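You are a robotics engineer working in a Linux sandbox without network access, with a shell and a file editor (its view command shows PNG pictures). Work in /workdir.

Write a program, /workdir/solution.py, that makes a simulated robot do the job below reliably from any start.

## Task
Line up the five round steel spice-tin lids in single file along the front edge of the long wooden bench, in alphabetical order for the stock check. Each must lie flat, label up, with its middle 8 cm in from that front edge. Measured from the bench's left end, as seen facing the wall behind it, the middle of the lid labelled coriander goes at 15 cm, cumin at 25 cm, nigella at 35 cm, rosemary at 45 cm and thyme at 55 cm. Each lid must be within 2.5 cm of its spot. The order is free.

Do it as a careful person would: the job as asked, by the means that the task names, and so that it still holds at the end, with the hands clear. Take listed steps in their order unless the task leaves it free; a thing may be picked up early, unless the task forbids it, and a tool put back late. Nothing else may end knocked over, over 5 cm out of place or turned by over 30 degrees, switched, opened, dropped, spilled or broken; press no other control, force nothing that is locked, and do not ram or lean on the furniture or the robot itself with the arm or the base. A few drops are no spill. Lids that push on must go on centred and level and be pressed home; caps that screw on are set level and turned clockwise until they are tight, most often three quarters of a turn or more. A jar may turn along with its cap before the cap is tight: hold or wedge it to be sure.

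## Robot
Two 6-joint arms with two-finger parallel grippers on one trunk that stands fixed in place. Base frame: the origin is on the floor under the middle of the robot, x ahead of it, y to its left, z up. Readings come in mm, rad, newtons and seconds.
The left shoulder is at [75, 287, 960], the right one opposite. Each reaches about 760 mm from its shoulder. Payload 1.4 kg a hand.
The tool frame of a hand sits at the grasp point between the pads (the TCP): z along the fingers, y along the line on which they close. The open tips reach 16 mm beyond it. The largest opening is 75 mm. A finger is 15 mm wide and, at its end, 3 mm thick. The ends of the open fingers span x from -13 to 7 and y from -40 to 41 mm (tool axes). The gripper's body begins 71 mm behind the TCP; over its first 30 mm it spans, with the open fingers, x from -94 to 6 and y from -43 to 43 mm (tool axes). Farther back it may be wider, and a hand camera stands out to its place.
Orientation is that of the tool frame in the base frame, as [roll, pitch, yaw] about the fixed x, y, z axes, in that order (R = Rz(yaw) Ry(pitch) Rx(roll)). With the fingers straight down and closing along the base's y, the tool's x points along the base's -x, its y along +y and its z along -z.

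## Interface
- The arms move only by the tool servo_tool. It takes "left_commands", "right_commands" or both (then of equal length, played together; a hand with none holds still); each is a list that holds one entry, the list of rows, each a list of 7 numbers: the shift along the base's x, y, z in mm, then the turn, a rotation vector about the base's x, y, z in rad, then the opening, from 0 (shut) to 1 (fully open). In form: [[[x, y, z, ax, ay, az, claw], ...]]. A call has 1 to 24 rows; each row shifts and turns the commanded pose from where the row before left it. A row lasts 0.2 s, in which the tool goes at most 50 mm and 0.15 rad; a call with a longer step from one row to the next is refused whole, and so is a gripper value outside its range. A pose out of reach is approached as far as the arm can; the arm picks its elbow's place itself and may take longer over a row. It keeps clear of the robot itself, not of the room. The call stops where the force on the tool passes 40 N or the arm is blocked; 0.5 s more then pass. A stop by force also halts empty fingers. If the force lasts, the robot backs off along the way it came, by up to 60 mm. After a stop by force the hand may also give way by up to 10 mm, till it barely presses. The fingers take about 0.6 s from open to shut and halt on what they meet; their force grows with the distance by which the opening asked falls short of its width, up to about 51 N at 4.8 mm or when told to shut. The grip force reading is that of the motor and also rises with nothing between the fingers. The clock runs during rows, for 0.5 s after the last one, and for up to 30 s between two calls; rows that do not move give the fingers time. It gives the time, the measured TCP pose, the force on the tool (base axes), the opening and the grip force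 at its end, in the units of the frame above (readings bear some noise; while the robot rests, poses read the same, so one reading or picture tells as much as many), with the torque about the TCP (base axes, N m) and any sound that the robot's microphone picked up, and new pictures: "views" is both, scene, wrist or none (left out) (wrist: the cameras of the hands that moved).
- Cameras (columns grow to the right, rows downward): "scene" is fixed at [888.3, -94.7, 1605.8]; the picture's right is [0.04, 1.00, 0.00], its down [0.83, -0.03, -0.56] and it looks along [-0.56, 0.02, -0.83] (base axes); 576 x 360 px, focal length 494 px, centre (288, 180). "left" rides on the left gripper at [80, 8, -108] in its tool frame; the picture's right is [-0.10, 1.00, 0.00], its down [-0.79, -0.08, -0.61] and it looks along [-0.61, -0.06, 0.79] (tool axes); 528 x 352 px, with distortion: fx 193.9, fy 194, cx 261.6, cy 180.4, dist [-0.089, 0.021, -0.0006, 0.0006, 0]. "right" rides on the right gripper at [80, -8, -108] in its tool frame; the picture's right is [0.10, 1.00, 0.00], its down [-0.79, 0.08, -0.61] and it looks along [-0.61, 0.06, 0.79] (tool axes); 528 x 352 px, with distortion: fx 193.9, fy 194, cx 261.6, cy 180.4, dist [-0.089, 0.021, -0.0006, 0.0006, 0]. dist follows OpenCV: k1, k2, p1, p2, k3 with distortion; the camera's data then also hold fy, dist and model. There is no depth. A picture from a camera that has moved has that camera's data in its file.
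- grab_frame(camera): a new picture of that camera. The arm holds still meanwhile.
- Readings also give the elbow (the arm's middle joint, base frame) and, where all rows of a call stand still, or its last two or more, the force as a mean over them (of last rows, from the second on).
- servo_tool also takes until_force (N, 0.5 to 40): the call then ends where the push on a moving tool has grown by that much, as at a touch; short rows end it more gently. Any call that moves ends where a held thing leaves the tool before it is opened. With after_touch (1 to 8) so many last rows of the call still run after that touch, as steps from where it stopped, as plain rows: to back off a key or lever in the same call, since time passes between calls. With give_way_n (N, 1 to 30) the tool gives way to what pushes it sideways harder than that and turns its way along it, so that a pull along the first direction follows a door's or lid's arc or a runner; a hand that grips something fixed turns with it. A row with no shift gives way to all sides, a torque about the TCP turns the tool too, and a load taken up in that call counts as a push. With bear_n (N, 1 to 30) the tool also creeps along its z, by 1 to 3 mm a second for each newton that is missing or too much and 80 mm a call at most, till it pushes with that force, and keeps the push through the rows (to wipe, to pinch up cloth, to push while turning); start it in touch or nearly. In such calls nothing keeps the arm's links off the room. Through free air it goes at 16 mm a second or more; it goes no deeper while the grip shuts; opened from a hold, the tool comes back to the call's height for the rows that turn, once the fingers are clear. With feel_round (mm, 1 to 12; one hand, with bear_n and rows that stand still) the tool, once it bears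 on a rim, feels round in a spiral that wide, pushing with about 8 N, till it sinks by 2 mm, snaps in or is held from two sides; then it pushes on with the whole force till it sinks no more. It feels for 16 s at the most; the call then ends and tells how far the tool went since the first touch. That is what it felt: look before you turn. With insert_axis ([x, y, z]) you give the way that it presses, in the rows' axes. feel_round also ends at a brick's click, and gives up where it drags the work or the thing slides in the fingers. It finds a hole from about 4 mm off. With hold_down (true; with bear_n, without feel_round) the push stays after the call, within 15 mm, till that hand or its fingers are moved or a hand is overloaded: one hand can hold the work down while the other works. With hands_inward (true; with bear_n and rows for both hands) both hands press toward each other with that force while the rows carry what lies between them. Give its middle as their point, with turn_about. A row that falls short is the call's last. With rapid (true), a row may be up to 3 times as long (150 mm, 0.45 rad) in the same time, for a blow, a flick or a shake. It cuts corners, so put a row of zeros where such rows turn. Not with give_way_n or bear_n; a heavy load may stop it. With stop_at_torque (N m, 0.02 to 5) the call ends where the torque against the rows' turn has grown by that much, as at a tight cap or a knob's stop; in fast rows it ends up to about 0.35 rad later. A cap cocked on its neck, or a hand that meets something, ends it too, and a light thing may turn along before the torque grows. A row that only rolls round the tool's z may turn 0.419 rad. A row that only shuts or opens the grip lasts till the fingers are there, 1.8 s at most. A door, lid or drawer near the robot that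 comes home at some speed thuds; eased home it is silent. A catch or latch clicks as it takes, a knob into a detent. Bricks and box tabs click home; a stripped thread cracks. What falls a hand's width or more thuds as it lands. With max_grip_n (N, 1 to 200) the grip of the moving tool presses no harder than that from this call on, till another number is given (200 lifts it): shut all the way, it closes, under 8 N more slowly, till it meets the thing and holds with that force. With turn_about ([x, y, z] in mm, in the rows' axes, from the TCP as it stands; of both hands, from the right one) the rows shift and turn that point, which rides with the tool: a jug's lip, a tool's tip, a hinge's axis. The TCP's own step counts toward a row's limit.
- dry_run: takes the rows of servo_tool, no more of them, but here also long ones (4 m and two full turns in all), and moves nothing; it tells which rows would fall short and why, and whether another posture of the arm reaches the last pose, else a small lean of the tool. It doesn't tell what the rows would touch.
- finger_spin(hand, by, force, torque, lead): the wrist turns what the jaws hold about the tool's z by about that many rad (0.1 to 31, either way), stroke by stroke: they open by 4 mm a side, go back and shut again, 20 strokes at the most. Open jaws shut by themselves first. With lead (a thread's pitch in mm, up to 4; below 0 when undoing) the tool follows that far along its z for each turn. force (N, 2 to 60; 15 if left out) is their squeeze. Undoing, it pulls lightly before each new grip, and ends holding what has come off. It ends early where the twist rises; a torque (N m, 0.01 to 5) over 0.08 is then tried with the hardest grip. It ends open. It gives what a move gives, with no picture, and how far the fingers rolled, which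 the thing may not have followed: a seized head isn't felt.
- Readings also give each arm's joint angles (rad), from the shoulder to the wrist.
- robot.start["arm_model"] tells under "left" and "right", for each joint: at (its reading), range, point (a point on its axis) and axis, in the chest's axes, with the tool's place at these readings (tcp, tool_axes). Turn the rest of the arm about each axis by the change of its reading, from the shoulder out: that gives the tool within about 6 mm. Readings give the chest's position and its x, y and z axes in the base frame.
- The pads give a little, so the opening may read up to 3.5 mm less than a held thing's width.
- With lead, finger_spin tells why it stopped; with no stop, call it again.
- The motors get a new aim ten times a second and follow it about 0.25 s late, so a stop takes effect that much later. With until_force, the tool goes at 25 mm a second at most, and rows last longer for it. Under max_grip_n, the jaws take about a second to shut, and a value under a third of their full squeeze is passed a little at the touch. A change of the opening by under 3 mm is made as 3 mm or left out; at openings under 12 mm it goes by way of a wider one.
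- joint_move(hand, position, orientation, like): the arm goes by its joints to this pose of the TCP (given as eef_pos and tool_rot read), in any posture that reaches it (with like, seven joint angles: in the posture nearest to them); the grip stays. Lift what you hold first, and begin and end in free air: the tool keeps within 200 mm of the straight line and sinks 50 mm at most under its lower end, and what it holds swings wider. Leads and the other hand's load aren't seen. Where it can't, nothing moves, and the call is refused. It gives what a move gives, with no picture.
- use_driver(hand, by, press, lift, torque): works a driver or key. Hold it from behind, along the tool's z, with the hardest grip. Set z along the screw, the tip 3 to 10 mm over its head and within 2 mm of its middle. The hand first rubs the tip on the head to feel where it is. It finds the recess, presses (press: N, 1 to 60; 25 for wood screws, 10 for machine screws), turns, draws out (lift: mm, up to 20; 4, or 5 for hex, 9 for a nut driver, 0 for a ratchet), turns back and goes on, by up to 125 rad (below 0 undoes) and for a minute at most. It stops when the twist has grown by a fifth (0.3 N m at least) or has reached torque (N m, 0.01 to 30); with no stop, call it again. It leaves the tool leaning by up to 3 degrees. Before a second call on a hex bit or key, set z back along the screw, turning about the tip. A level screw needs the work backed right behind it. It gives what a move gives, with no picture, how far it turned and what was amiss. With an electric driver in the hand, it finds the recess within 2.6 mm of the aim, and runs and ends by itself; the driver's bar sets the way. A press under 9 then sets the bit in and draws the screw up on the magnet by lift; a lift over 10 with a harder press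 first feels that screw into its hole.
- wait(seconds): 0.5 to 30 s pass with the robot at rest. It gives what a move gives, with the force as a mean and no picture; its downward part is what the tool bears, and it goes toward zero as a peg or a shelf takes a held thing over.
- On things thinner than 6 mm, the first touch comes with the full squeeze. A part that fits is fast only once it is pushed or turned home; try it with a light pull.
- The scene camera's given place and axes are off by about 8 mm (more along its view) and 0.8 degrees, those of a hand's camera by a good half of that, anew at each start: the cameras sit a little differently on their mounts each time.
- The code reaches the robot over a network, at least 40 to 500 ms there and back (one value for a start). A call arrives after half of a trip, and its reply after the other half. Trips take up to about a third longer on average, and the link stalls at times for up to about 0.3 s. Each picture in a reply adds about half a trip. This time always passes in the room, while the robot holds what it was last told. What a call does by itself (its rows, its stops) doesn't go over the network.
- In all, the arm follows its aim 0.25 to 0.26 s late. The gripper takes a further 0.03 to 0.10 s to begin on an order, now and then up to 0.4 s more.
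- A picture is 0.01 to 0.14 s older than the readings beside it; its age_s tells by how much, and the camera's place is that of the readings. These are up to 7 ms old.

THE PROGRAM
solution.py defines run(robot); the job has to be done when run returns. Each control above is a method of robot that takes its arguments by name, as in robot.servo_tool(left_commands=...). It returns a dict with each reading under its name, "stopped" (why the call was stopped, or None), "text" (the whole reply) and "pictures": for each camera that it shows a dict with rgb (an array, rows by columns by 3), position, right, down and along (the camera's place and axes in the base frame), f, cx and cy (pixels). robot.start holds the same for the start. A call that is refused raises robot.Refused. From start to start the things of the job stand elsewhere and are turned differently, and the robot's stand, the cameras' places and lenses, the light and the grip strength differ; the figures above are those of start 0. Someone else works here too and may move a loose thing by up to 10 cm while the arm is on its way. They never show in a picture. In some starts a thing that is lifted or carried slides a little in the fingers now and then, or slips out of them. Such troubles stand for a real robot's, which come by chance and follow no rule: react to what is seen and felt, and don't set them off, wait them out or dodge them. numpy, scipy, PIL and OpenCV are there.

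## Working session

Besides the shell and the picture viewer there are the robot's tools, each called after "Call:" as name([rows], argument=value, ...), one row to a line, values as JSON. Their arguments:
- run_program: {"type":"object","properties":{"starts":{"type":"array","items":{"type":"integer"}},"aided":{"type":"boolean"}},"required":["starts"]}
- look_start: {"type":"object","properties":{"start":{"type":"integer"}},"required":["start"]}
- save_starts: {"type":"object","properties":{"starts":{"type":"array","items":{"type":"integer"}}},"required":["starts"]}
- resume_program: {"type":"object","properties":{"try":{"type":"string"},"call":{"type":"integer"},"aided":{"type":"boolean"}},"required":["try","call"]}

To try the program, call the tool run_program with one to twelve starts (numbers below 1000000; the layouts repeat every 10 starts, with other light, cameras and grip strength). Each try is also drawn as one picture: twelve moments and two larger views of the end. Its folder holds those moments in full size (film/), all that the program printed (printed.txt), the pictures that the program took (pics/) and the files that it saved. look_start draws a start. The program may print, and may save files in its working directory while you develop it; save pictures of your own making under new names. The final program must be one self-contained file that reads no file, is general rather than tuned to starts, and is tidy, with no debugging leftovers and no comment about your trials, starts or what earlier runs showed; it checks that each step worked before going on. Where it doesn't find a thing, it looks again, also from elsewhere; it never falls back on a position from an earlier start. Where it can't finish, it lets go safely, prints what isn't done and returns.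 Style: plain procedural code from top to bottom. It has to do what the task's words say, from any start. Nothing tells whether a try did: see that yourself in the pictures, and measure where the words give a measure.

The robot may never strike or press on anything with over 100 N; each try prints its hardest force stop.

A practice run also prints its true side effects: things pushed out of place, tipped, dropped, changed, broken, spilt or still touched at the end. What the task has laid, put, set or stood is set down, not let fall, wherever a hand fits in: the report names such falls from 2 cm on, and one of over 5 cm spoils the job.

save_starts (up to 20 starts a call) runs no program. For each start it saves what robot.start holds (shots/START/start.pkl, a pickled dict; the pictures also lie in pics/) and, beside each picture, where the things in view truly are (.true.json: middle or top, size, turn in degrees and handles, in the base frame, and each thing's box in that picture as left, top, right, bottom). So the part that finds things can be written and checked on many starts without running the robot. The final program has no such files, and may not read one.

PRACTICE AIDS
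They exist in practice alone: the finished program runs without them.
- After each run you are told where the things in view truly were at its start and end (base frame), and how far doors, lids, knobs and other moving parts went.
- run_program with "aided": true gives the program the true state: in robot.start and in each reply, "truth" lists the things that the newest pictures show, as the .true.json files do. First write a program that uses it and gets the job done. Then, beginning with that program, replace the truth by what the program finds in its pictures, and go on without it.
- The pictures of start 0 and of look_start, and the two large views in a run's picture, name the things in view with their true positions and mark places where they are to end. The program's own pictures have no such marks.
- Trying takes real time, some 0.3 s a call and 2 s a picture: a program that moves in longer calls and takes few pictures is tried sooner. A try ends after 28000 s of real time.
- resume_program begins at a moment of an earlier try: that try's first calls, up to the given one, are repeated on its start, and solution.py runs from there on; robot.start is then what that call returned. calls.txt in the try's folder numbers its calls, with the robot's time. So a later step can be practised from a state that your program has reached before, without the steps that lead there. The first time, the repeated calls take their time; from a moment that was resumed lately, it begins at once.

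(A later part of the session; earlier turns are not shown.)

```bash
cd /workdir && wc -l dev/main.py && cat -n dev/main.py | sed -n 1,420p
```

```text
1067 dev/main.py
     1	"""Line up five labelled tin lids along the front edge of the bench.
     2	
     3	Lengths are in mm, angles in rad. All places are kept in one map: the bench top as the
     4	scene camera sees it. Each hand picture is fitted to that map by the lids' rims, which
     5	tells where the fingertips really are, whatever the motors read.
     6	"""
     7	import itertools
     8	
     9	import cv2
    10	import numpy as np
    11	from scipy.ndimage import gaussian_filter1d
    12	from scipy.optimize import least_squares
    13	from scipy.sparse.csgraph import dijkstra
    14	
    15	# The job: each lid's distance from the bench's left end, and the row's from the front edge.
    16	SPOTS = {"coriander": 150.0, "cumin": 250.0, "nigella": 350.0, "rosemary": 450.0, "thyme": 550.0}
    17	NAMES = list(SPOTS)
    18	INSET = 80.0
    19	WELL_PLACED = 9.5
    20	ACCEPTABLE = 18.0
    21	MAX_ROUNDS = 30
    22	
    23	LID_RADIUS = 33.0
    24	LID_HEIGHT = 14.0
    25	RIM_GLOW = 0.22  # pixels by which a bright rim looks too wide
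    26	WOOD_SPREAD = 0.12  # how much paler than around the lids the wood may be elsewhere
    27	EDGE_SPAN = 500.0  # length over which two pictures have to agree on the front edge
    28	SURE = 1.0  # lead that the best reading of the labels needs over any other
    29	
    30	# How far (mm, rad) a camera may lie from where it is expected: the scene's, and a hand's at first and later.
    31	SCENE_SLACK = (8.0, 0.01)
    32	WIDE_SLACK = (12.0, 0.07)
    33	NARROW_SLACK = (4.0, 0.015)
    34	
    35	# The hand, in tool axes: the point between the fingertips' lowest corners, and the wrist.
    36	TIP = np.array([7.0, 0.0, 16.0])
    37	TIP_SPAN = 78.0
    38	WRIST = np.array([-44.0, 0.0, -166.0])
    39	WRIST_LINK = 74.0
    40	SHOULDER_OFFSET = 20.0
    41	ARM_LENGTH = 509.0
    42	LEAST_TILT = np.radians(32)
    43	CAMERA_LOW_TILT = np.radians(42)
    44	MOST_TILT = np.radians(49)
    45	GRIP_FORCE = 25.0
    46	GRIP_HEIGHT = 5.0
    47	
    48	# Carrying: the fingertips' heights, the least distances between lids' middles, and what awkward moves cost.
    49	LOW_CARRY = 19.0
    50	HIGH_CARRY = 36.0
    51	TOO_CLOSE = 74.0
    52	PASSING = 76.0
    53	RELAY_COST = 30.0
    54	OVERHEAD_COST = 250.0
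    55	
    56	# In a hand picture: one fingertip's outline in pixels, and the gripper's in half tip spans.
    57	WEDGE = np.array([(1.7, 0), (4.2, 12), (3.6, 24), (-17, 24), (-9, 13), (-1.7, 0)])
    58	GRIPPER = np.array([(0.8, 1.7), (0.85, 0.25), (0.95, -0.05), (1.08, -0.05), (1.45, 0.5), (2.8, 1.7), (2.6, 5)])
    59	
    60	# The printed words, one character for each DOT mm, from blank paper to full ink.
    61	DOT = 0.8
    62	SHADES = " .:-=+*#%@"
    63	#WORDS#
    64	WORDS = np.array([[[SHADES.index(c) for c in row] for row in PRINTS[name]] for name in NAMES], np.float32)
    65	
    66	AROUND = np.linspace(0, 2 * np.pi, 48, endpoint=False)
    67	SPOKES = np.column_stack([np.cos(AROUND), np.sin(AROUND)])
    68	WAVES = np.column_stack([np.ones(len(AROUND)), SPOKES, np.cos(2 * AROUND), np.sin(2 * AROUND)])
    69	
    70	
    71	# ---------------------------------------------------------------- geometry
    72	
    73	def norm(vectors):
    74	    return np.linalg.norm(vectors, axis=-1)
    75	
    76	
    77	def turn(vector):
    78	    return cv2.Rodrigues(np.asarray(vector, float))[0]
    79	
    80	
    81	def turn_vector(matrix):
    82	    return cv2.Rodrigues(matrix)[0].ravel()
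    83	
    84	
    85	def direction(angle):
    86	    return np.array([np.cos(angle), np.sin(angle)])
    87	
    88	
    89	def angle_of(vector):
    90	    return np.arctan2(vector[1], vector[0])
    91	
    92	
    93	def grid(*ranges):
    94	    return np.stack(np.meshgrid(*ranges, indexing="ij"), -1)
    95	
    96	
    97	def gap(points, others):
    98	    """Least distance between two sets of places."""
    99	    if len(others) == 0:
   100	        return np.inf
   101	    return norm(np.reshape(points, (-1, 1, 2)) - np.array(others)).min()
   102	
   103	
   104	# ---------------------------------------------------------------- pictures
   105	
   106	def make_view(picture):
   107	    """A picture with its camera. 'pale' is low on wood and high on steel and paper, in any light."""
   108	    u, _, vt = np.linalg.svd(np.column_stack([picture[key] for key in ("right", "down", "along")]))
   109	    rgb = np.asarray(picture["rgb"], np.float32)
   110	    logs = np.log(cv2.GaussianBlur(rgb, (0, 0), 0.6) + 4)
   111	    return {"pos": np.array(picture["position"], float), "axes": u @ vt,
   112	            "focal": np.array([picture["f"], picture.get("fy", picture["f"])], float),
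   113	            "middle": np.array([picture["cx"], picture["cy"]], float),
   114	            "dist": np.array(picture.get("dist", np.zeros(5)), float),
   115	            "red": rgb[..., 0].copy(), "grey": rgb[..., :2].mean(-1), "pale": logs[..., 1] - logs[..., 0],
   116	            "open": np.pad(np.ones(np.array(rgb.shape[:2]) - 4, np.uint8), 2), "lids": []}
   117	
   118	
   119	def project(view, xy, z):
   120	    xy = np.asarray(xy, float)
   121	    d = (np.concatenate([xy, np.full(xy.shape[:-1] + (1,), z)], -1) - view["pos"]) @ view["axes"]
   122	    x, y = (np.clip(d[..., i] / np.maximum(d[..., 2], 1e-3), -4, 4) for i in (0, 1))
   123	    k1, k2, p1, p2, k3 = view["dist"]
   124	    r2 = x * x + y * y
   125	    gain = 1 + r2 * (k1 + r2 * (k2 + r2 * k3))
   126	    bent = np.stack([x * gain + 2 * p1 * x * y + p2 * (r2 + 2 * x * x),
   127	                     y * gain + 2 * p2 * x * y + p1 * (r2 + 2 * y * y)], -1)
   128	    return np.where(d[..., 2:] > 1, np.clip(bent * view["focal"] + view["middle"], -999, 9999), -999.0)
   129	
   130	
   131	def sight_lines(view, pixels):
   132	    lens = np.eye(3)
   133	    lens[[0, 1], [0, 1]], lens[:2, 2] = view["focal"], view["middle"]
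   134	    flat = cv2.undistortPointsIter(np.asarray(pixels, float).reshape(-1, 1, 2), lens, view["dist"],
   135	                                   None, None, (cv2.TERM_CRITERIA_COUNT, 20, 0)).reshape(-1, 2)
   136	    return np.column_stack([flat, np.ones(len(flat))])
   137	
   138	
   139	def sample(view, layer, xy, z):
   140	    """A layer of the picture at a grid of places on the level z, and which of them are in sight."""
   141	    pixels = project(view, xy, z).astype(np.float32)
   142	    values = cv2.remap(view[layer], pixels, None, cv2.INTER_CUBIC, borderMode=cv2.BORDER_REPLICATE)
   143	    return values, cv2.remap(view["open"], pixels, None, cv2.INTER_NEAREST) > 0
   144	
   145	
   146	def magnification(view, xy, z):
   147	    """The 2 x 2 matrix that takes mm on the level z, around this place, to pixels."""
   148	    return (project(view, xy + np.eye(2), z) - project(view, xy, z)).T
   149	
   150	
   151	def sharpness(view, xy, z):
   152	    """Pixels to the mm around this place, in the worst direction."""
   153	    return np.linalg.svd(magnification(view, xy, z), compute_uv=False)[1]
   154	
   155	
   156	# ---------------------------------------------------------------- finding lids
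   157	
   158	def disc_scores(view, z):
   159	    """How much each place in the arms' range looks like an even, pale disc of a lid's size."""
   160	    points = grid(np.arange(200, 860, 3.0), np.arange(-850, 850, 3.0))
   161	    pale, seen = sample(view, "pale", points, z)
   162	    seen = seen.astype(np.float32)
   163	    apart = norm(grid(*[np.arange(-48, 49, 3.0)] * 2))
   164	
   165	    def mean(image, mask):
   166	        kernel = mask.astype(np.float32) / mask.sum()
   167	        cover = cv2.filter2D(seen, -1, kernel)
   168	        return cv2.filter2D(image * seen, -1, kernel) / np.maximum(cover, 1e-3), cover
   169	
   170	    inside, cover = mean(pale, apart < 29)
   171	    spread = np.sqrt(np.maximum(mean(pale ** 2, apart < 29)[0] - inside ** 2, 0))
   172	    outside = mean(pale, (apart > 36) & (apart < 47))[0]
   173	    return points, np.where(cover > 0.8, inside - outside - spread, 0)
   174	
   175	
   176	def trace_rim(view, centre, z, far_side):
   177	    """Follow the edge of a lid's top around a rough centre. None if there is no such outline.
   178	
   179	    With far_side, the part is left out where the lid's wall shows, which may shine like its top.
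   180	    """
   181	    radii = np.arange(20, 48, 0.25)
   182	    spokes = np.arange(len(AROUND))
   183	    toward = view["pos"][:2] - centre
   184	    used = SPOKES @ toward < (0.3 if far_side else 2) * norm(toward)
   185	    ovals = [0.0] if far_side else np.arange(-3, 4, 1.5)
   186	    stiffness = np.diag([0, 0, 0, far_side, far_side]) + 1e-3 * np.eye(5)
   187	    if far_side:
   188	        centre = centre - toward * LID_HEIGHT / (view["pos"][2] - z) / 4
   189	    shape = None
   190	    for window in (4.0, 2.5, 1.5):
   191	        stretch = magnification(view, centre, z)
   192	        scale = abs(np.linalg.det(stretch)) / (norm(SPOKES[:, ::-1] * [-1, 1] @ stretch.T) + 1e-9)
   193	        if scale.min() < 0.15:
   194	            return None
   195	        pale, seen = sample(view, "pale", centre + SPOKES[:, None] * radii[:, None], z)
   196	        seen = (cv2.erode(seen.astype(np.uint8), np.ones((1, 9))) > 0) & used[:, None]
   197	        pale = gaussian_filter1d(pale, 0.5, axis=0, mode="wrap")
   198	        fall = -4 * gaussian_filter1d(pale, 2.0, axis=1, order=1, mode="nearest") * seen
   199	        fall /= np.minimum(scale, 1.2)[:, None]
   200	        if shape is None:
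   201	            tries = grid(np.arange(28, 39.0), *[np.arange(-8, 9.0)] * 2, ovals, ovals).reshape(-1, 5)
   202	            index = np.clip((tries @ WAVES.T - radii[0]) * 4, 0, len(radii) - 1).astype(int)
   203	            votes = np.clip(gaussian_filter1d(fall, 3, axis=1), 0, 0.06)
   204	            shape = tries[np.argmax(votes[spokes, index].sum(1))]
   205	        off = (radii - (WAVES @ shape)[:, None]) * np.minimum(scale, 1)[:, None]
   206	        best = np.argmax(fall * np.exp(-0.5 * (off / window) ** 2), axis=1)
   207	        near = np.abs(radii - radii[best, None]) * scale[:, None] < 1.5
   208	        weight = (np.maximum(fall - 0.5 * fall[spokes, best, None], 0) + 1e-9) * near
   209	        found = weight @ radii / weight.sum(1)
   210	        strong = fall[spokes, best] > 0.012
   211	        for _ in range(5):
   212	            trust = strong * scale ** 2 / (1 + ((found - WAVES @ shape) * scale / (0.3 * window)) ** 4)
   213	            shape = np.linalg.solve(WAVES.T * trust @ WAVES + stiffness, WAVES.T * trust @ found + 1e-3 * shape)
   214	        good = strong & (np.abs(found - WAVES @ shape) * scale < 0.8)
   215	        edge = centre + SPOKES * found[:, None]
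   216	        centre = centre + shape[1:3]
   217	        shape[1:3] = 0
   218	    radius, oval, skew = shape[0] - RIM_GLOW / scale.mean(), shape[3], shape[4]
   219	    share = good[used].mean()
   220	    if share < (0.8 if far_side else 0.55) or abs(radius - LID_RADIUS) > 6 or np.hypot(oval, skew) > 4.5:
   221	        return None
   222	    return {"xy": centre, "sharpness": scale.min(), "share": share, "scales": scale[good],
   223	            "lines": sight_lines(view, project(view, edge[good], z)),
   224	            "warp": np.array([[radius + oval, skew], [skew, radius - oval]]) / LID_RADIUS}
   225	
   226	
   227	def read_label(view, lid, z):
   228	    """How well each word matches the label, at the label's best turn and length."""
   229	    span = np.arange(-38, 39) * DOT
   230	    patch, _ = sample(view, "grey", lid["xy"] + grid(span, span)[..., ::-1] * [1, -1] @ lid["warp"], z)
   231	    ink = -cv2.GaussianBlur(np.log(np.maximum(patch, 0) + 10), (0, 0), 0.8)
   232	    stretch = magnification(view, lid["xy"], z) * [DOT, -DOT]
   233	    offsets = grid(*[np.arange(-7, 8)] * 2)[..., ::-1]
   234	    words = np.pad(WORDS, ((0, 0), (3, 3), (1, 1)))
   235	    size = np.array(words.shape[:0:-1]) + 8
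   236	
   237	    def evenly_lit(strip, margin):
   238	        return strip - gaussian_filter1d(strip[margin:len(strip) - margin].mean(0), 5)
   239	
   240	    def matches(degrees, length=1.0):
   241	        spin = turn([0, 0, np.radians(degrees)])[:2, :2] * [length, 1]
   242	        window = cv2.warpAffine(ink, np.column_stack([spin, 38 - spin @ (size - 1) / 2]), tuple(size),
   243	                                flags=cv2.WARP_INVERSE_MAP | cv2.INTER_CUBIC, borderMode=cv2.BORDER_REPLICATE)
   244	        window = evenly_lit(cv2.copyMakeBorder(window[:, 4:-4], 0, 0, 4, 4, cv2.BORDER_REPLICATE), 4)
   245	        blur = np.exp(-0.5 * (norm(offsets @ (stretch @ spin).T) / 0.7) ** 2).astype(np.float32)
   246	        scores = [cv2.matchTemplate(window, evenly_lit(cv2.filter2D(word, -1, blur), 0), cv2.TM_CCOEFF_NORMED)
   247	                  for word in words]
   248	        return [cv2.resize(score, None, fx=3, fy=3, interpolation=cv2.INTER_CUBIC).max() for score in scores]
   249	
   250	    best = max(range(0, 360, 6), key=lambda degrees: max(matches(degrees)))
   251	    return np.max([matches(best + fine + half, length) for fine in range(-4, 5, 2) for half in (0, 180)
   252	                   for length in (0.96, 0.98, 1.0, 1.02, 1.04)], axis=0)
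   253	
   254	
   255	def examine(view, centre, z):
   256	    """The lid around a rough centre, by whichever outline makes its label read best; None if it is no lid."""
   257	    best, needed = None, 0.78 if "hand" in view else 0.66
   258	    for far_side in (False, True):
   259	        lid = trace_rim(view, centre, z, far_side) if needed < 0.97 else None
   260	        if lid:
   261	            lid["matches"] = read_label(view, lid, z)
   262	            if lid["matches"].max() > needed:
   263	                best, needed = lid, lid["matches"].max() + 0.015
   264	    return best
   265	
   266	
   267	def find_lids(view, top):
   268	    z = top + LID_HEIGHT
   269	    points, score = disc_scores(view, z)
   270	    view["lids"] = []
   271	    for _ in range(12):
   272	        at = np.unravel_index(np.argmax(score), score.shape)
   273	        if score[at] < 0.02:
   274	            break
   275	        score[norm(points - points[at]) < 45] = 0
   276	        lid = examine(view, points[at], z)
   277	        if lid and gap(lid["xy"], [other["xy"] for other in view["lids"]]) > 40:
   278	            view["lids"].append(lid)
   279	    view["lids"] = sorted(view["lids"], key=lambda lid: -lid["matches"].max() - lid["share"])[:len(NAMES)]
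   280	
   281	
   282	def is_unmistakable(lid):
   283	    """Whether rim and label leave no doubt that this is a lid, and not a patch on the robot or the like."""
   284	    return lid["matches"].max() + lid["share"] > 1.75 and lid["sharpness"] > 0.2
   285	
   286	
   287	def is_bare(view, xy, top):
   288	    """Whether the picture plainly shows bare wood where a lid at this place would be."""
   289	    z = top + LID_HEIGHT
   290	    offsets = grid(*[np.arange(-120, 121, 4.0)] * 2)
   291	    pale, seen = sample(view, "pale", xy + offsets, z)
   292	    inside = norm(offsets) < 22
   293	    if not seen[inside].all() or sharpness(view, xy, z) < 0.2 or not view["lids"]:
   294	        return False
   295	    steel = np.median([sample(view, "pale", lid["xy"] + SPOKES[None] * 27, z)[0] for lid in view["lids"]])
   296	    return np.percentile(pale[inside], 70) < steel - 0.12
   297	
   298	
   299	# ---------------------------------------------------------------- fitting cameras to the map
   300	
   301	def rim_misses(view, lid, z):
   302	    """Centre a true-sized circle on the lid's rim; gives the rim's misses in pixels."""
   303	    rays = lid["lines"] @ view["axes"].T
   304	    edge = view["pos"][:2] + rays[:, :2] * ((z - view["pos"][2]) / np.minimum(rays[:, 2:], -1e-3))
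   305	    centre = edge.mean(0)
   306	    for _ in range(4):
   307	        radii = norm(edge - centre)
   308	        slopes = (edge - centre) * (lid["scales"] / radii)[:, None]
   309	        misses = (radii - LID_RADIUS) * lid["scales"] - RIM_GLOW
   310	        step = np.linalg.solve(slopes.T @ slopes + 1e-6 * np.eye(2), slopes.T @ misses)
   311	        centre = centre + step
   312	    lid["xy"] = centre
   313	    return misses - slopes @ step
   314	
   315	
   316	def fit_views(views, links, top, top_slack=0.0):
   317	    """Shift and turn the cameras, each within its slack, till lids look round and linked ones agree."""
   318	    def misses(x):
   319	        parts = [x]
   320	        for view, change in zip(views, x[1:].reshape(-1, 6)):
   321	            pos, axes, pivot, shift_slack, turn_slack = view["prior"]
   322	            spin = turn(change[3:] * turn_slack)
   323	            view["pos"], view["axes"] = pivot + spin @ (pos - pivot) + change[:3] * shift_slack, spin @ axes
   324	            parts += [rim_misses(view, lid, top + x[0] * top_slack + LID_HEIGHT) / 0.6 for lid in view["lids"]]
   325	        return np.concatenate(parts + [(a["xy"] - b["xy"]) / (0.6 + 0.3 / a["sharpness"]) for a, b in links])
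   326	
   327	    x = least_squares(misses, np.zeros(1 + 6 * len(views)), loss="soft_l1", f_scale=1.5, max_nfev=40).x
   328	    misses(x)
   329	    return top + x[0] * top_slack
   330	
   331	
   332	def link_lids(seen, known, reach):
   333	    """Pair lids with known ones: the largest set that one small shift and turn brings together."""
   334	    pairs = [(a, b) for a in seen for b in known if norm(a["xy"] - b["xy"]) < reach]
   335	    best = sorted(pairs, key=lambda pair: norm(pair[0]["xy"] - pair[1]["xy"]))[:1]
   336	    for (a, b), (c, d) in itertools.combinations(pairs, 2):
   337	        if a is not c and b is not d:
   338	            spin = turn([0, 0, angle_of(d["xy"] - b["xy"]) - angle_of(c["xy"] - a["xy"])])[:2, :2]
   339	            agreed = [(e, f) for e, f in pairs
   340	                      if norm(spin @ (e["xy"] - a["xy"]) + b["xy"] - f["xy"]) < 5 + 0.04 * norm(e["xy"] - a["xy"])]
   341	            if spin[0, 0] > 0.97 and len(agreed) > len(best):
   342	                best = agreed
   343	    return best
   344	
   345	
   346	def grab(world, camera):
   347	    return world["robot"].grab_frame(camera=camera)["pictures"][camera]
   348	
   349	
   350	def scene_view(world):
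   351	    view = make_view(grab(world, "scene"))
   352	    view["pos"], view["axes"] = world["first"]["pos"], world["first"]["axes"]
   353	    find_lids(view, world["top"])
   354	    return view
   355	
   356	
   357	def read_pose(world, hand):
   358	    roll, pitch, yaw = world["reply"][hand["name"] + "_tool_rot"]
   359	    axes = turn([0, 0, yaw]) @ turn([0, pitch, 0]) @ turn([roll, 0, 0])
   360	    return np.array(world["reply"][hand["name"] + "_eef_pos"], float) + axes @ TIP, axes
   361	
   362	
   363	def find_fingertips(hand, view, tip, axes):
   364	    """Where the open fingertips' middle lies in the camera's axes, from all of this hand's pictures."""
   365	    if "tip_windows" not in hand:
   366	        ends = [tip + axes[:, 1] * side * TIP_SPAN / 2 for side in (-1, 1)]
   367	        hand["tip_windows"] = np.round([project(view, end[:2], end[2]) for end in ends]).astype(int) - 26
   368	        hand["tip_scores"] = np.zeros((2, 53, 53))
   369	    across = direction(angle_of(hand["tip_windows"][1] - hand["tip_windows"][0]))
   370	    frame = np.array([across, [-across[1], across[0]]])
   371	    pixels = []
   372	    for side, (x, y), total in zip((1, -1), hand["tip_windows"], hand["tip_scores"]):
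   373	        wedge = np.zeros((28 * 8, 41 * 8), np.float32)
   374	        cv2.fillPoly(wedge, [np.round((WEDGE * [side, 1] @ frame + [20.5, 8.5]) * 8 - 0.5).astype(np.int32)], 1)
   375	        wedge = cv2.GaussianBlur(cv2.resize(wedge, (41, 28), interpolation=cv2.INTER_AREA), (0, 0), 0.7)
   376	        band = cv2.dilate((np.abs(wedge - 0.5) < 0.4).astype(np.float32), np.ones((5, 5)))
   377	        score = cv2.matchTemplate(np.log(view["red"][y - 8:y + 72, x - 20:x + 73] + 10), -wedge,
   378	                                  cv2.TM_CCOEFF_NORMED, mask=band)
   379	        total += np.clip(np.nan_to_num(score, posinf=0), 0, 1) ** 4
   380	        row, column = np.array(np.unravel_index(np.argmax(total[1:-1, 1:-1]), (51, 51))) + 1
   381	        fine = [0.5 * (a - c) / (a - 2 * b + c - 1e-9)
   382	                for a, b, c in (total[row, column - 1:column + 2], total[row - 1:row + 2, column])]
   383	        pixels.append([x + column + fine[0], y + row + fine[1]])
   384	    first, second = np.array(pixels)
   385	    outline = np.vstack([GRIPPER, GRIPPER[::-1] * [-1, 1]]) @ frame * norm(second - first) / 2 + (first + second) / 2
   386	    cv2.fillPoly(view["open"], [np.round(outline).astype(np.int32)], 0)
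   387	    lines = sight_lines(view, pixels)
   388	    depths = np.linalg.lstsq(lines.T * [-1, 1], view["axes"].T @ axes[:, 1] * TIP_SPAN, rcond=None)[0]
   389	    return depths @ lines / 2
   390	
   391	
   392	def shift_at(hand, tip):
   393	    """How far the fingertips lie from where they are read, carried over from the last picture."""
   394	    last = hand["errors"][-1] if hand["errors"] else np.zeros(5)
   395	    return last[2:] + (tip[:2] - last[:2]) @ hand["drift"]
   396	
   397	
   398	def learn_errors(view):
   399	    """Note the hand's twist and shift in a fitted picture, and how the shift drifts over the bench."""
   400	    hand = view["hand"]
   401	    hand["twist"] = view["tool"].T @ view["axes"] @ view["mount"].T
   402	    hand["errors"].append(np.append(view["tip"][:2], view["pos"] + view["axes"] @ view["tip_in_camera"] - view["tip"]))
   403	    places, shifts = np.split(hand["errors"] - np.mean(hand["errors"], axis=0), [2], axis=1)
   404	    hand["drift"] = np.linalg.solve(places.T @ places + 130.0 ** 2 * np.eye(2), places.T @ shifts)
   405	
   406	
   407	def expect_camera(view, shift, twist, slack):
   408	    view["axes"] = view["tool"] @ twist @ view["mount"]
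   409	    view["pos"] = view["tip"] + shift - view["axes"] @ view["tip_in_camera"]
   410	    view["prior"] = (view["pos"], view["axes"], view["tip"] + shift, *slack)
   411	
   412	
   413	def lock_on(world, view):
   414	    """Find lids though the hand may lean quite otherwise than expected, and bring them onto the map."""
   415	    hand, tries = view["hand"], []
   416	    for lean in (0.0, 0.07, -0.07, 0.14, -0.14):
   417	        twist = hand["twist"] @ turn([0, lean, 0])
   418	        expect_camera(view, shift_at(hand, view["tip"]), twist, WIDE_SLACK)
   419	        find_lids(view, world["top"])
   420	        tries.append((sum(lid["matches"].max() - 0.65 for lid in view["lids"]), twist, view["lids"]))
```

```bash
cd /workdir && cat -n dev/main.py | sed -n 420,760p
```

```text
   420	        tries.append((sum(lid["matches"].max() - 0.65 for lid in view["lids"]), twist, view["lids"]))
   421	    _, twist, view["lids"] = max(tries, key=lambda attempt: attempt[0])
   422	    expect_camera(view, shift_at(hand, view["tip"]), twist, WIDE_SLACK)
   423	    fit_views([view], [], world["top"])
   424	    fit_views([view], link_lids(view["lids"], world["lids"], 70), world["top"])
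   425	    find_lids(view, world["top"])
   426	
   427	
   428	def hand_view(world, hand):
   429	    """Take a hand picture, fit it to the map and learn from it how far the hand's readings are off."""
   430	    view = make_view(grab(world, hand["name"]))
   431	    tip, tool = read_pose(world, hand)
   432	    view.update(hand=hand, tip=tip, tool=tool, mount=tool.T @ view["axes"],
   433	                tip_in_camera=find_fingertips(hand, view, tip, tool))
   434	    if hand["errors"]:
   435	        expect_camera(view, shift_at(hand, tip), hand["twist"], NARROW_SLACK)
   436	        find_lids(view, world["top"])
   437	    if not view["lids"]:
   438	        lock_on(world, view)
   439	    near, far = (link_lids(view["lids"], world["lids"], reach) for reach in (24, 48))
   440	    view["links"] = far if len(far) > 1 and not near else near
   441	    fit_views([view], view["links"], world["top"])
   442	    if view["links"]:
   443	        learn_errors(view)
   444	    return view
   445	
   446	
   447	# ---------------------------------------------------------------- finding the bench
   448	
   449	def front_edge(view, top, places):
   450	    """The front edge's x to the right and left of the robot: a straight rim of the wood before the lids.
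   451	
   452	    None if there is none, or if the camera is outside it and may take the bench's front face for its top.
   453	    """
   454	    xs, ys = np.arange(150, places[:, 0].max(), 2.0), np.arange(-600, 700, 4.0)
   455	    pale, seen = sample(view, "pale", grid(xs, ys), top)
   456	    red, _ = sample(view, "red", grid(xs, ys), top)
   457	    around, in_sight = sample(view, "pale", places[:, None] + SPOKES * (LID_RADIUS + 22), top)
   458	    if not in_sight.any():
   459	        return None
   460	    wood = cv2.blur(pale, (1, 11)) < np.median(around[in_sight]) + WOOD_SPREAD
   461	    seen = cv2.erode(seen.astype(np.uint8), np.ones((9, 1)))
   462	    fall = -gaussian_filter1d(pale, 1.5, axis=0, order=1) * seen * np.roll(wood, -10, axis=0)
   463	    votes = np.clip(fall, 0, 0.03)
   464	    slopes = np.arange(-0.5, 0.5, 0.005)
   465	    table = [cv2.warpAffine(votes, np.array([[1, 0, 0], [2 * slope, 1, slope * ys[0] / 2]]), votes.shape[::-1],
   466	                            flags=cv2.WARP_INVERSE_MAP | cv2.INTER_LINEAR).sum(1) for slope in slopes]
   467	    farthest = np.median(places[:, 0] - slopes[:, None] * places[:, 1], axis=1) - LID_RADIUS
   468	    i, j = np.unravel_index(np.argmax(table * (xs < farthest[:, None])), np.shape(table))
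   469	    line = np.array([slopes[i], xs[j]])
   470	    near = np.abs(xs[:, None] - np.polyval(line, ys)) < 7
   471	    found = (fall * near).sum(0) > 0.05
   472	    if found.sum() < 30 or np.polyval(line, view["pos"][1]) - view["pos"][0] > 0.1 * (view["pos"][2] - top):
   473	        return None
   474	    floor = np.median(pale[np.roll(near, -8, axis=0) & found])
   475	    rise = np.maximum(gaussian_filter1d(red * (1 - np.exp(pale - floor)), 1.0, axis=0, order=1), 0) * near
   476	    edge = xs @ rise ** 2 / ((rise ** 2).sum(0) + 1e-9)
   477	    for allowed in (8, 4, 2.5):
   478	        use = found & (np.abs(edge - np.polyval(line, ys)) < allowed)
   479	        if use.sum() < 25:
   480	            return None
   481	        line = np.polyfit(ys[use], edge[use], 1)
   482	    return np.polyval(line, [-EDGE_SPAN / 2, EDGE_SPAN / 2])
   483	
   484	
   485	def left_end(view, top, origin, frame, start):
   486	    """How far left of the origin the wood ends: the first sharp step across the grain after start."""
   487	    lefts = np.arange(start, start + 1000, 1.5)
   488	    points = origin + grid(np.arange(8, 240, 3.0), lefts) @ frame
   489	    red, seen = sample(view, "red", points, top)
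   490	    pale, _ = sample(view, "pale", points, top)
   491	    if not seen.any():
   492	        return None
   493	    after_wood = np.roll(gaussian_filter1d(pale, 2, axis=1), 8, axis=1) < np.percentile(pale[seen], 25) + 0.16
   494	    usable = after_wood & (cv2.erode(seen.astype(np.uint8), np.ones((1, 13))) > 0)
   495	    for lid in view["lids"]:
   496	        usable &= norm(points - lid["xy"]) > LID_RADIUS + 12
   497	    steps = [np.ma.median(np.ma.array(gaussian_filter1d(layer, 1.5, axis=1, order=1), mask=~usable), axis=0).filled(0)
   498	             for layer in (np.log(np.maximum(red, 0) + 10), 2 * pale)]
   499	    strength = np.hypot(*steps) * (usable.sum(0) >= 18)
   500	    for k in range(8, len(lefts) - 4):
   501	        if strength[k] > 0.03 and strength[k] == strength[k - 4:k + 5].max():
   502	            return lefts[k]
   503	    return None
   504	
   505	
   506	def on_bench(world, along, inset):
   507	    """The place that far from the bench's left end and in from its front edge."""
   508	    return world["corner"] + np.array([inset, -along]) @ world["frame"]
   509	
   510	
   511	def is_off_bench(world, xy):
   512	    if "corner" not in world:
   513	        return False
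   514	    inset, beyond = world["frame"] @ (xy - world["corner"])
   515	    return inset < 0 or beyond > 0
   516	
   517	
   518	# ---------------------------------------------------------------- moving
   519	
   520	def tool_axes(heading, tilt):
   521	    """Fingers closing level, leaning forward from straight down by tilt, facing heading."""
   522	    return turn([0, 0, heading]) @ turn([0, -tilt, 0]) @ np.diag([-1.0, 1.0, -1.0])
   523	
   524	
   525	def stance(world, xy, height, heading, tilt):
   526	    """A pose of the fingertips, at a height over the bench."""
   527	    return np.append(xy, world["top"] + height), tool_axes(heading, tilt)
   528	
   529	
   530	def motor_pose(hand, pose):
   531	    """What the readings say when the hand really is in this pose."""
   532	    return pose[0] - shift_at(hand, pose[0]), pose[1] @ hand["twist"].T
   533	
   534	
   535	def pose_of(world, hand):
   536	    """Where the hand really is."""
   537	    tip, axes = read_pose(world, hand)
   538	    return tip + shift_at(hand, tip), axes @ hand["twist"]
   539	
   540	
   541	def tip_of(world, hand):
   542	    return pose_of(world, hand)[0]
   543	
   544	
   545	def bearing(hand, xy):
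   546	    return angle_of(xy[:2] - hand["base"][:2])
   547	
   548	
   549	def reaches(hand, pose):
   550	    tip, axes = motor_pose(hand, pose)
   551	    wrist = tip + axes @ (WRIST - TIP)
   552	    outward = direction(bearing(hand, wrist))
   553	    link = np.array([axes[:2, 2] @ outward, axes[2, 2]])
   554	    arm = np.array([norm((wrist - hand["base"])[:2]) - SHOULDER_OFFSET, wrist[2] - hand["base"][2]])
   555	    return norm(arm - WRIST_LINK * link / norm(link)) < ARM_LENGTH
   556	
   557	
   558	def least_tilt(world, hand, xy, height, heading, least):
   559	    """The smallest tilt from least on with which the hand gets there, or None."""
   560	    for tilt in np.arange(least, MOST_TILT, 0.01):
   561	        if reaches(hand, stance(world, xy, height, heading, tilt)):
   562	            return tilt
   563	    return None
   564	
   565	
   566	def send(world, hand, rows):
   567	    for first in range(0, len(rows), 24):
   568	        part = [[float(value) for value in row] + [hand["opening"]] for row in rows[first:first + 24]]
   569	        world["reply"] = world["robot"].servo_tool(**{hand["name"] + "_commands": [part]}, max_grip_n=GRIP_FORCE)
   570	        if world["reply"]["stopped"]:
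   571	            return False
   572	    return True
   573	
   574	
   575	def move(world, hand, poses, step=35.0):
   576	    """Go through these poses, reckoned from where the hand is read to be. False if it was stopped."""
   577	    tip, axes = read_pose(world, hand)
   578	    rows = []
   579	    for pose in poses:
   580	        next_tip, next_axes = motor_pose(hand, pose)
   581	        shift = (next_tip - next_axes @ TIP) - (tip - axes @ TIP)
   582	        spin = turn_vector(next_axes @ axes.T)
   583	        count = int(max(norm(shift) / step, norm(spin) / 0.12)) + 1
   584	        rows += [np.append(shift, spin) / count] * count
   585	        tip, axes = next_tip, next_axes
   586	    return send(world, hand, rows + [np.zeros(6)])
   587	
   588	
   589	def is_at(world, hand, pose, allowed):
   590	    """Whether the tips are within allowed (ahead, sideways, up) of the pose."""
   591	    sideways = pose[1][:, 1]
   592	    frame = np.array([np.cross(sideways, [0, 0, 1]), sideways, [0, 0, 1]])
   593	    return np.all(np.abs(frame @ (tip_of(world, hand) - pose[0])) < allowed)
   594	
   595	
   596	def settle(world, hand, pose, allowed, tries):
   597	    """Work off the joints' friction with further small moves. False if one was stopped."""
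   598	    for _ in range(tries):
   599	        if is_at(world, hand, pose, allowed):
   600	            break
   601	        if not move(world, hand, [pose], 8.0):
   602	            return False
   603	    return True
   604	
   605	
   606	def set_fingers(world, hand, opening):
   607	    hand["opening"] = opening
   608	    send(world, hand, [np.zeros(6)] * 3)
   609	
   610	
   611	def borne(world, hand):
   612	    """The upward force on the hand."""
   613	    return world["reply"][hand["name"] + "_force"][2]
   614	
   615	
   616	def holds_lid(world, hand):
   617	    return 2 * LID_RADIUS - 12 < world["reply"][hand["name"] + "_gripper_width"] < 2 * LID_RADIUS + 5
   618	
   619	
   620	def swing(world, hand, end, last_radius):
   621	    """Poses that take the drawn-in hand round its own base, well over the bench, to a bearing."""
   622	    start = bearing(hand, tip_of(world, hand))
   623	    count = int(abs(end - start) / 0.4) + 2
   624	    return [stance(world, hand["base"][:2] + radius * direction(angle), 150, angle, (radius - 250) / 250)
   625	            for angle, radius in zip(np.linspace(start, end, count), np.linspace(290, last_radius, count))]
   626	
   627	
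   628	def go_out(world, hand, pose):
   629	    for other in world["hands"]:
   630	        if other is not hand:
   631	            park(world, other)
   632	    way = swing(world, hand, bearing(hand, pose[0]), 320)[1:] if hand["parked"] else []
   633	    hand["parked"] = False
   634	    return move(world, hand, way + [pose])
   635	
   636	
   637	def park(world, hand):
   638	    """Draw the hand in and turn it aside, out of the scene camera's way and the other arm's."""
   639	    for _ in range(3):
   640	        if hand["parked"]:
   641	            return
   642	        tip, axes = pose_of(world, hand)
   643	        way = swing(world, hand, 0.8 * np.sign(hand["base"][1]), 250)
   644	        if tip[2] < world["top"] + 50:
   645	            back = -12 * np.append(direction(bearing(hand, tip)), 0)
   646	            way = [(tip + back + [0, 0, 30], axes), (tip + 3 * back + [0, 0, 65], axes)] + way
   647	        hand["parked"] = move(world, hand, way) and norm(tip_of(world, hand) - way[-1][0]) < 40
   648	
   649	
   650	# ---------------------------------------------------------------- keeping track of the lids
   651	
   652	def note_lids(world, view):
   653	    """Bring the list of lids up to date with a picture, and add up what their labels seem to say."""
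   654	    world["looks"] += 1
   655	    for lid in view["lids"]:
   656	        known = min(world["lids"], key=lambda known: norm(known["xy"] - lid["xy"]), default=None)
   657	        if known is None or norm(known["xy"] - lid["xy"]) > 30:
   658	            if lid["sharpness"] < 0.2:
   659	                continue
   660	            known = {"evidence": np.zeros(len(NAMES)), "xy": lid["xy"], "certain": False}
   661	            world["lids"].append(known)
   662	        if lid["sharpness"] > 0.2:
   663	            known["xy"] = lid["xy"]
   664	        known.update(seen=world["looks"], certain=known["certain"] or is_unmistakable(lid))
   665	        if "hand" in view and lid["sharpness"] > 0.34 and lid["matches"].max() > 0.88:
   666	            fit = -np.log(1.01 - np.clip(lid["matches"], 0, 1) ** 2)
   667	            known["evidence"] += fit - fit.max()
   668	    world["lids"] = [lid for lid in world["lids"] if not is_off_bench(world, lid["xy"])
   669	                     and (lid["seen"] == world["looks"] or not is_bare(view, lid["xy"], world["top"]))]
   670	    world["lids"] = sorted(world["lids"], key=lambda lid: (not lid["certain"], -lid["seen"]))[:len(NAMES)]
   671	
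   672	
   673	def name_lids(world):
   674	    """Give each lid a different name, and note by how much that beats any other name for it."""
   675	    lids = world["lids"]
   676	    ways = sorted(itertools.permutations(range(len(NAMES)), len(lids)),
   677	                  key=lambda way: -sum(lid["evidence"][word] for lid, word in zip(lids, way)))
   678	    for k, lid in enumerate(lids):
   679	        rival = next(way for way in ways if way[k] != ways[0][k])
   680	        lid["name"] = NAMES[ways[0][k]]
   681	        lid["lead"] = sum(one["evidence"][a] - one["evidence"][b] for one, a, b in zip(lids, ways[0], rival))
   682	
   683	
   684	def have_shifted(world, places):
   685	    """Whether a fresh scene picture shows bare wood at one of the lids' places, or a lid elsewhere."""
   686	    if "hand" in world["first"]:
   687	        return False
   688	    view = scene_view(world)
   689	    return (any(is_bare(view, xy, world["top"]) for xy in places)
   690	            or any(gap(lid["xy"], places) > 12 and is_unmistakable(lid) for lid in view["lids"]))
   691	
   692	
   693	def nearer_hand(world, xy):
   694	    return min(world["hands"], key=lambda hand: norm(hand["base"][:2] - xy))
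   695	
   696	
   697	def look_from(world, hand, xy, height, heading, tilt):
   698	    """A hand picture with the fingertips there, or as near to there as the arm gets."""
   699	    while least_tilt(world, hand, xy, height, heading, tilt) is None:
   700	        xy = xy - 20 * direction(bearing(hand, xy))
   701	    go_out(world, hand, stance(world, xy, height, heading, least_tilt(world, hand, xy, height, heading, tilt)))
   702	    return hand_view(world, hand)
   703	
   704	
   705	def look_at(world, xy, slant=0.0):
   706	    hand = nearer_hand(world, xy)
   707	    heading = bearing(hand, xy) + slant
   708	    note_lids(world, look_from(world, hand, xy - 30 * direction(heading), 75, heading, 0.25))
   709	
   710	
   711	def survey(world):
   712	    """Find and name all lids, with closer looks where the scene camera leaves doubt."""
   713	    for hand in world["hands"]:
   714	        park(world, hand)
   715	    if "hand" not in world["first"]:
   716	        note_lids(world, scene_view(world))
   717	    for lid in [lid for lid in world["lids"] if not lid["seen"]]:
   718	        look_at(world, lid["xy"])
   719	    world["lids"] = [lid for lid in world["lids"] if lid["seen"]]
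   720	    for along, height in itertools.product((550, 750, 350, 150), (110, 160)):
   721	        if sum(lid["certain"] for lid in world["lids"]) < len(NAMES):
   722	            xy = on_bench(world, along, 110)
   723	            note_lids(world, look_from(world, nearer_hand(world, xy), xy, height, angle_of(world["frame"][0]), 0.25))
   724	    for slant in (0.0, 0.0, 0.0, 0.4, -0.4, 0.4, -0.4, 0.0):
   725	        name_lids(world)
   726	        doubtful = [lid for lid in world["lids"] if lid["lead"] < SURE]
   727	        if doubtful:
   728	            look_at(world, max(doubtful, key=lambda lid: lid["evidence"].min())["xy"], slant)
   729	    name_lids(world)
   730	
   731	
   732	# ---------------------------------------------------------------- taking bearings
   733	
   734	def anchor_lids(view):
   735	    """The lids of a picture that are seen well enough to start a map from."""
   736	    return [lid for lid in view["lids"] if "hand" not in view or lid["sharpness"] > 0.3]
   737	
   738	
   739	def first_look(world):
   740	    """The picture that the map starts from: the scene camera's or else a hand's. None if none shows lids."""
   741	    hand_height = min(read_pose(world, hand)[0][2] for hand in world["hands"])
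   742	    for drop in (150, 50, 280, 400, 150):
   743	        world["top"] = hand_height - drop
   744	        view = make_view(grab(world, "scene"))
   745	        view["prior"] = (view["pos"], view["axes"], view["pos"], *SCENE_SLACK)
   746	        find_lids(view, world["top"])
   747	        if len(anchor_lids(view)) >= 2:
   748	            return view
   749	    for outward, hand in itertools.product((0.5, 1.2, 0.0), world["hands"]):
   750	        view = look_from(world, hand, np.array([470.0, outward * hand["base"][1]]), 150, 0.0, 0.3)
   751	        if len(anchor_lids(view)) >= 3:
   752	            return view
   753	    return None
   754	
   755	
   756	def agreed(found, view, measure):
   757	    """Add a picture's measure to those found before; gives their mean once enough of them agree.
   758	
   759	    One picture is never enough, and one that is tied to the map by fewer than two lids counts half.
   760	    """
```

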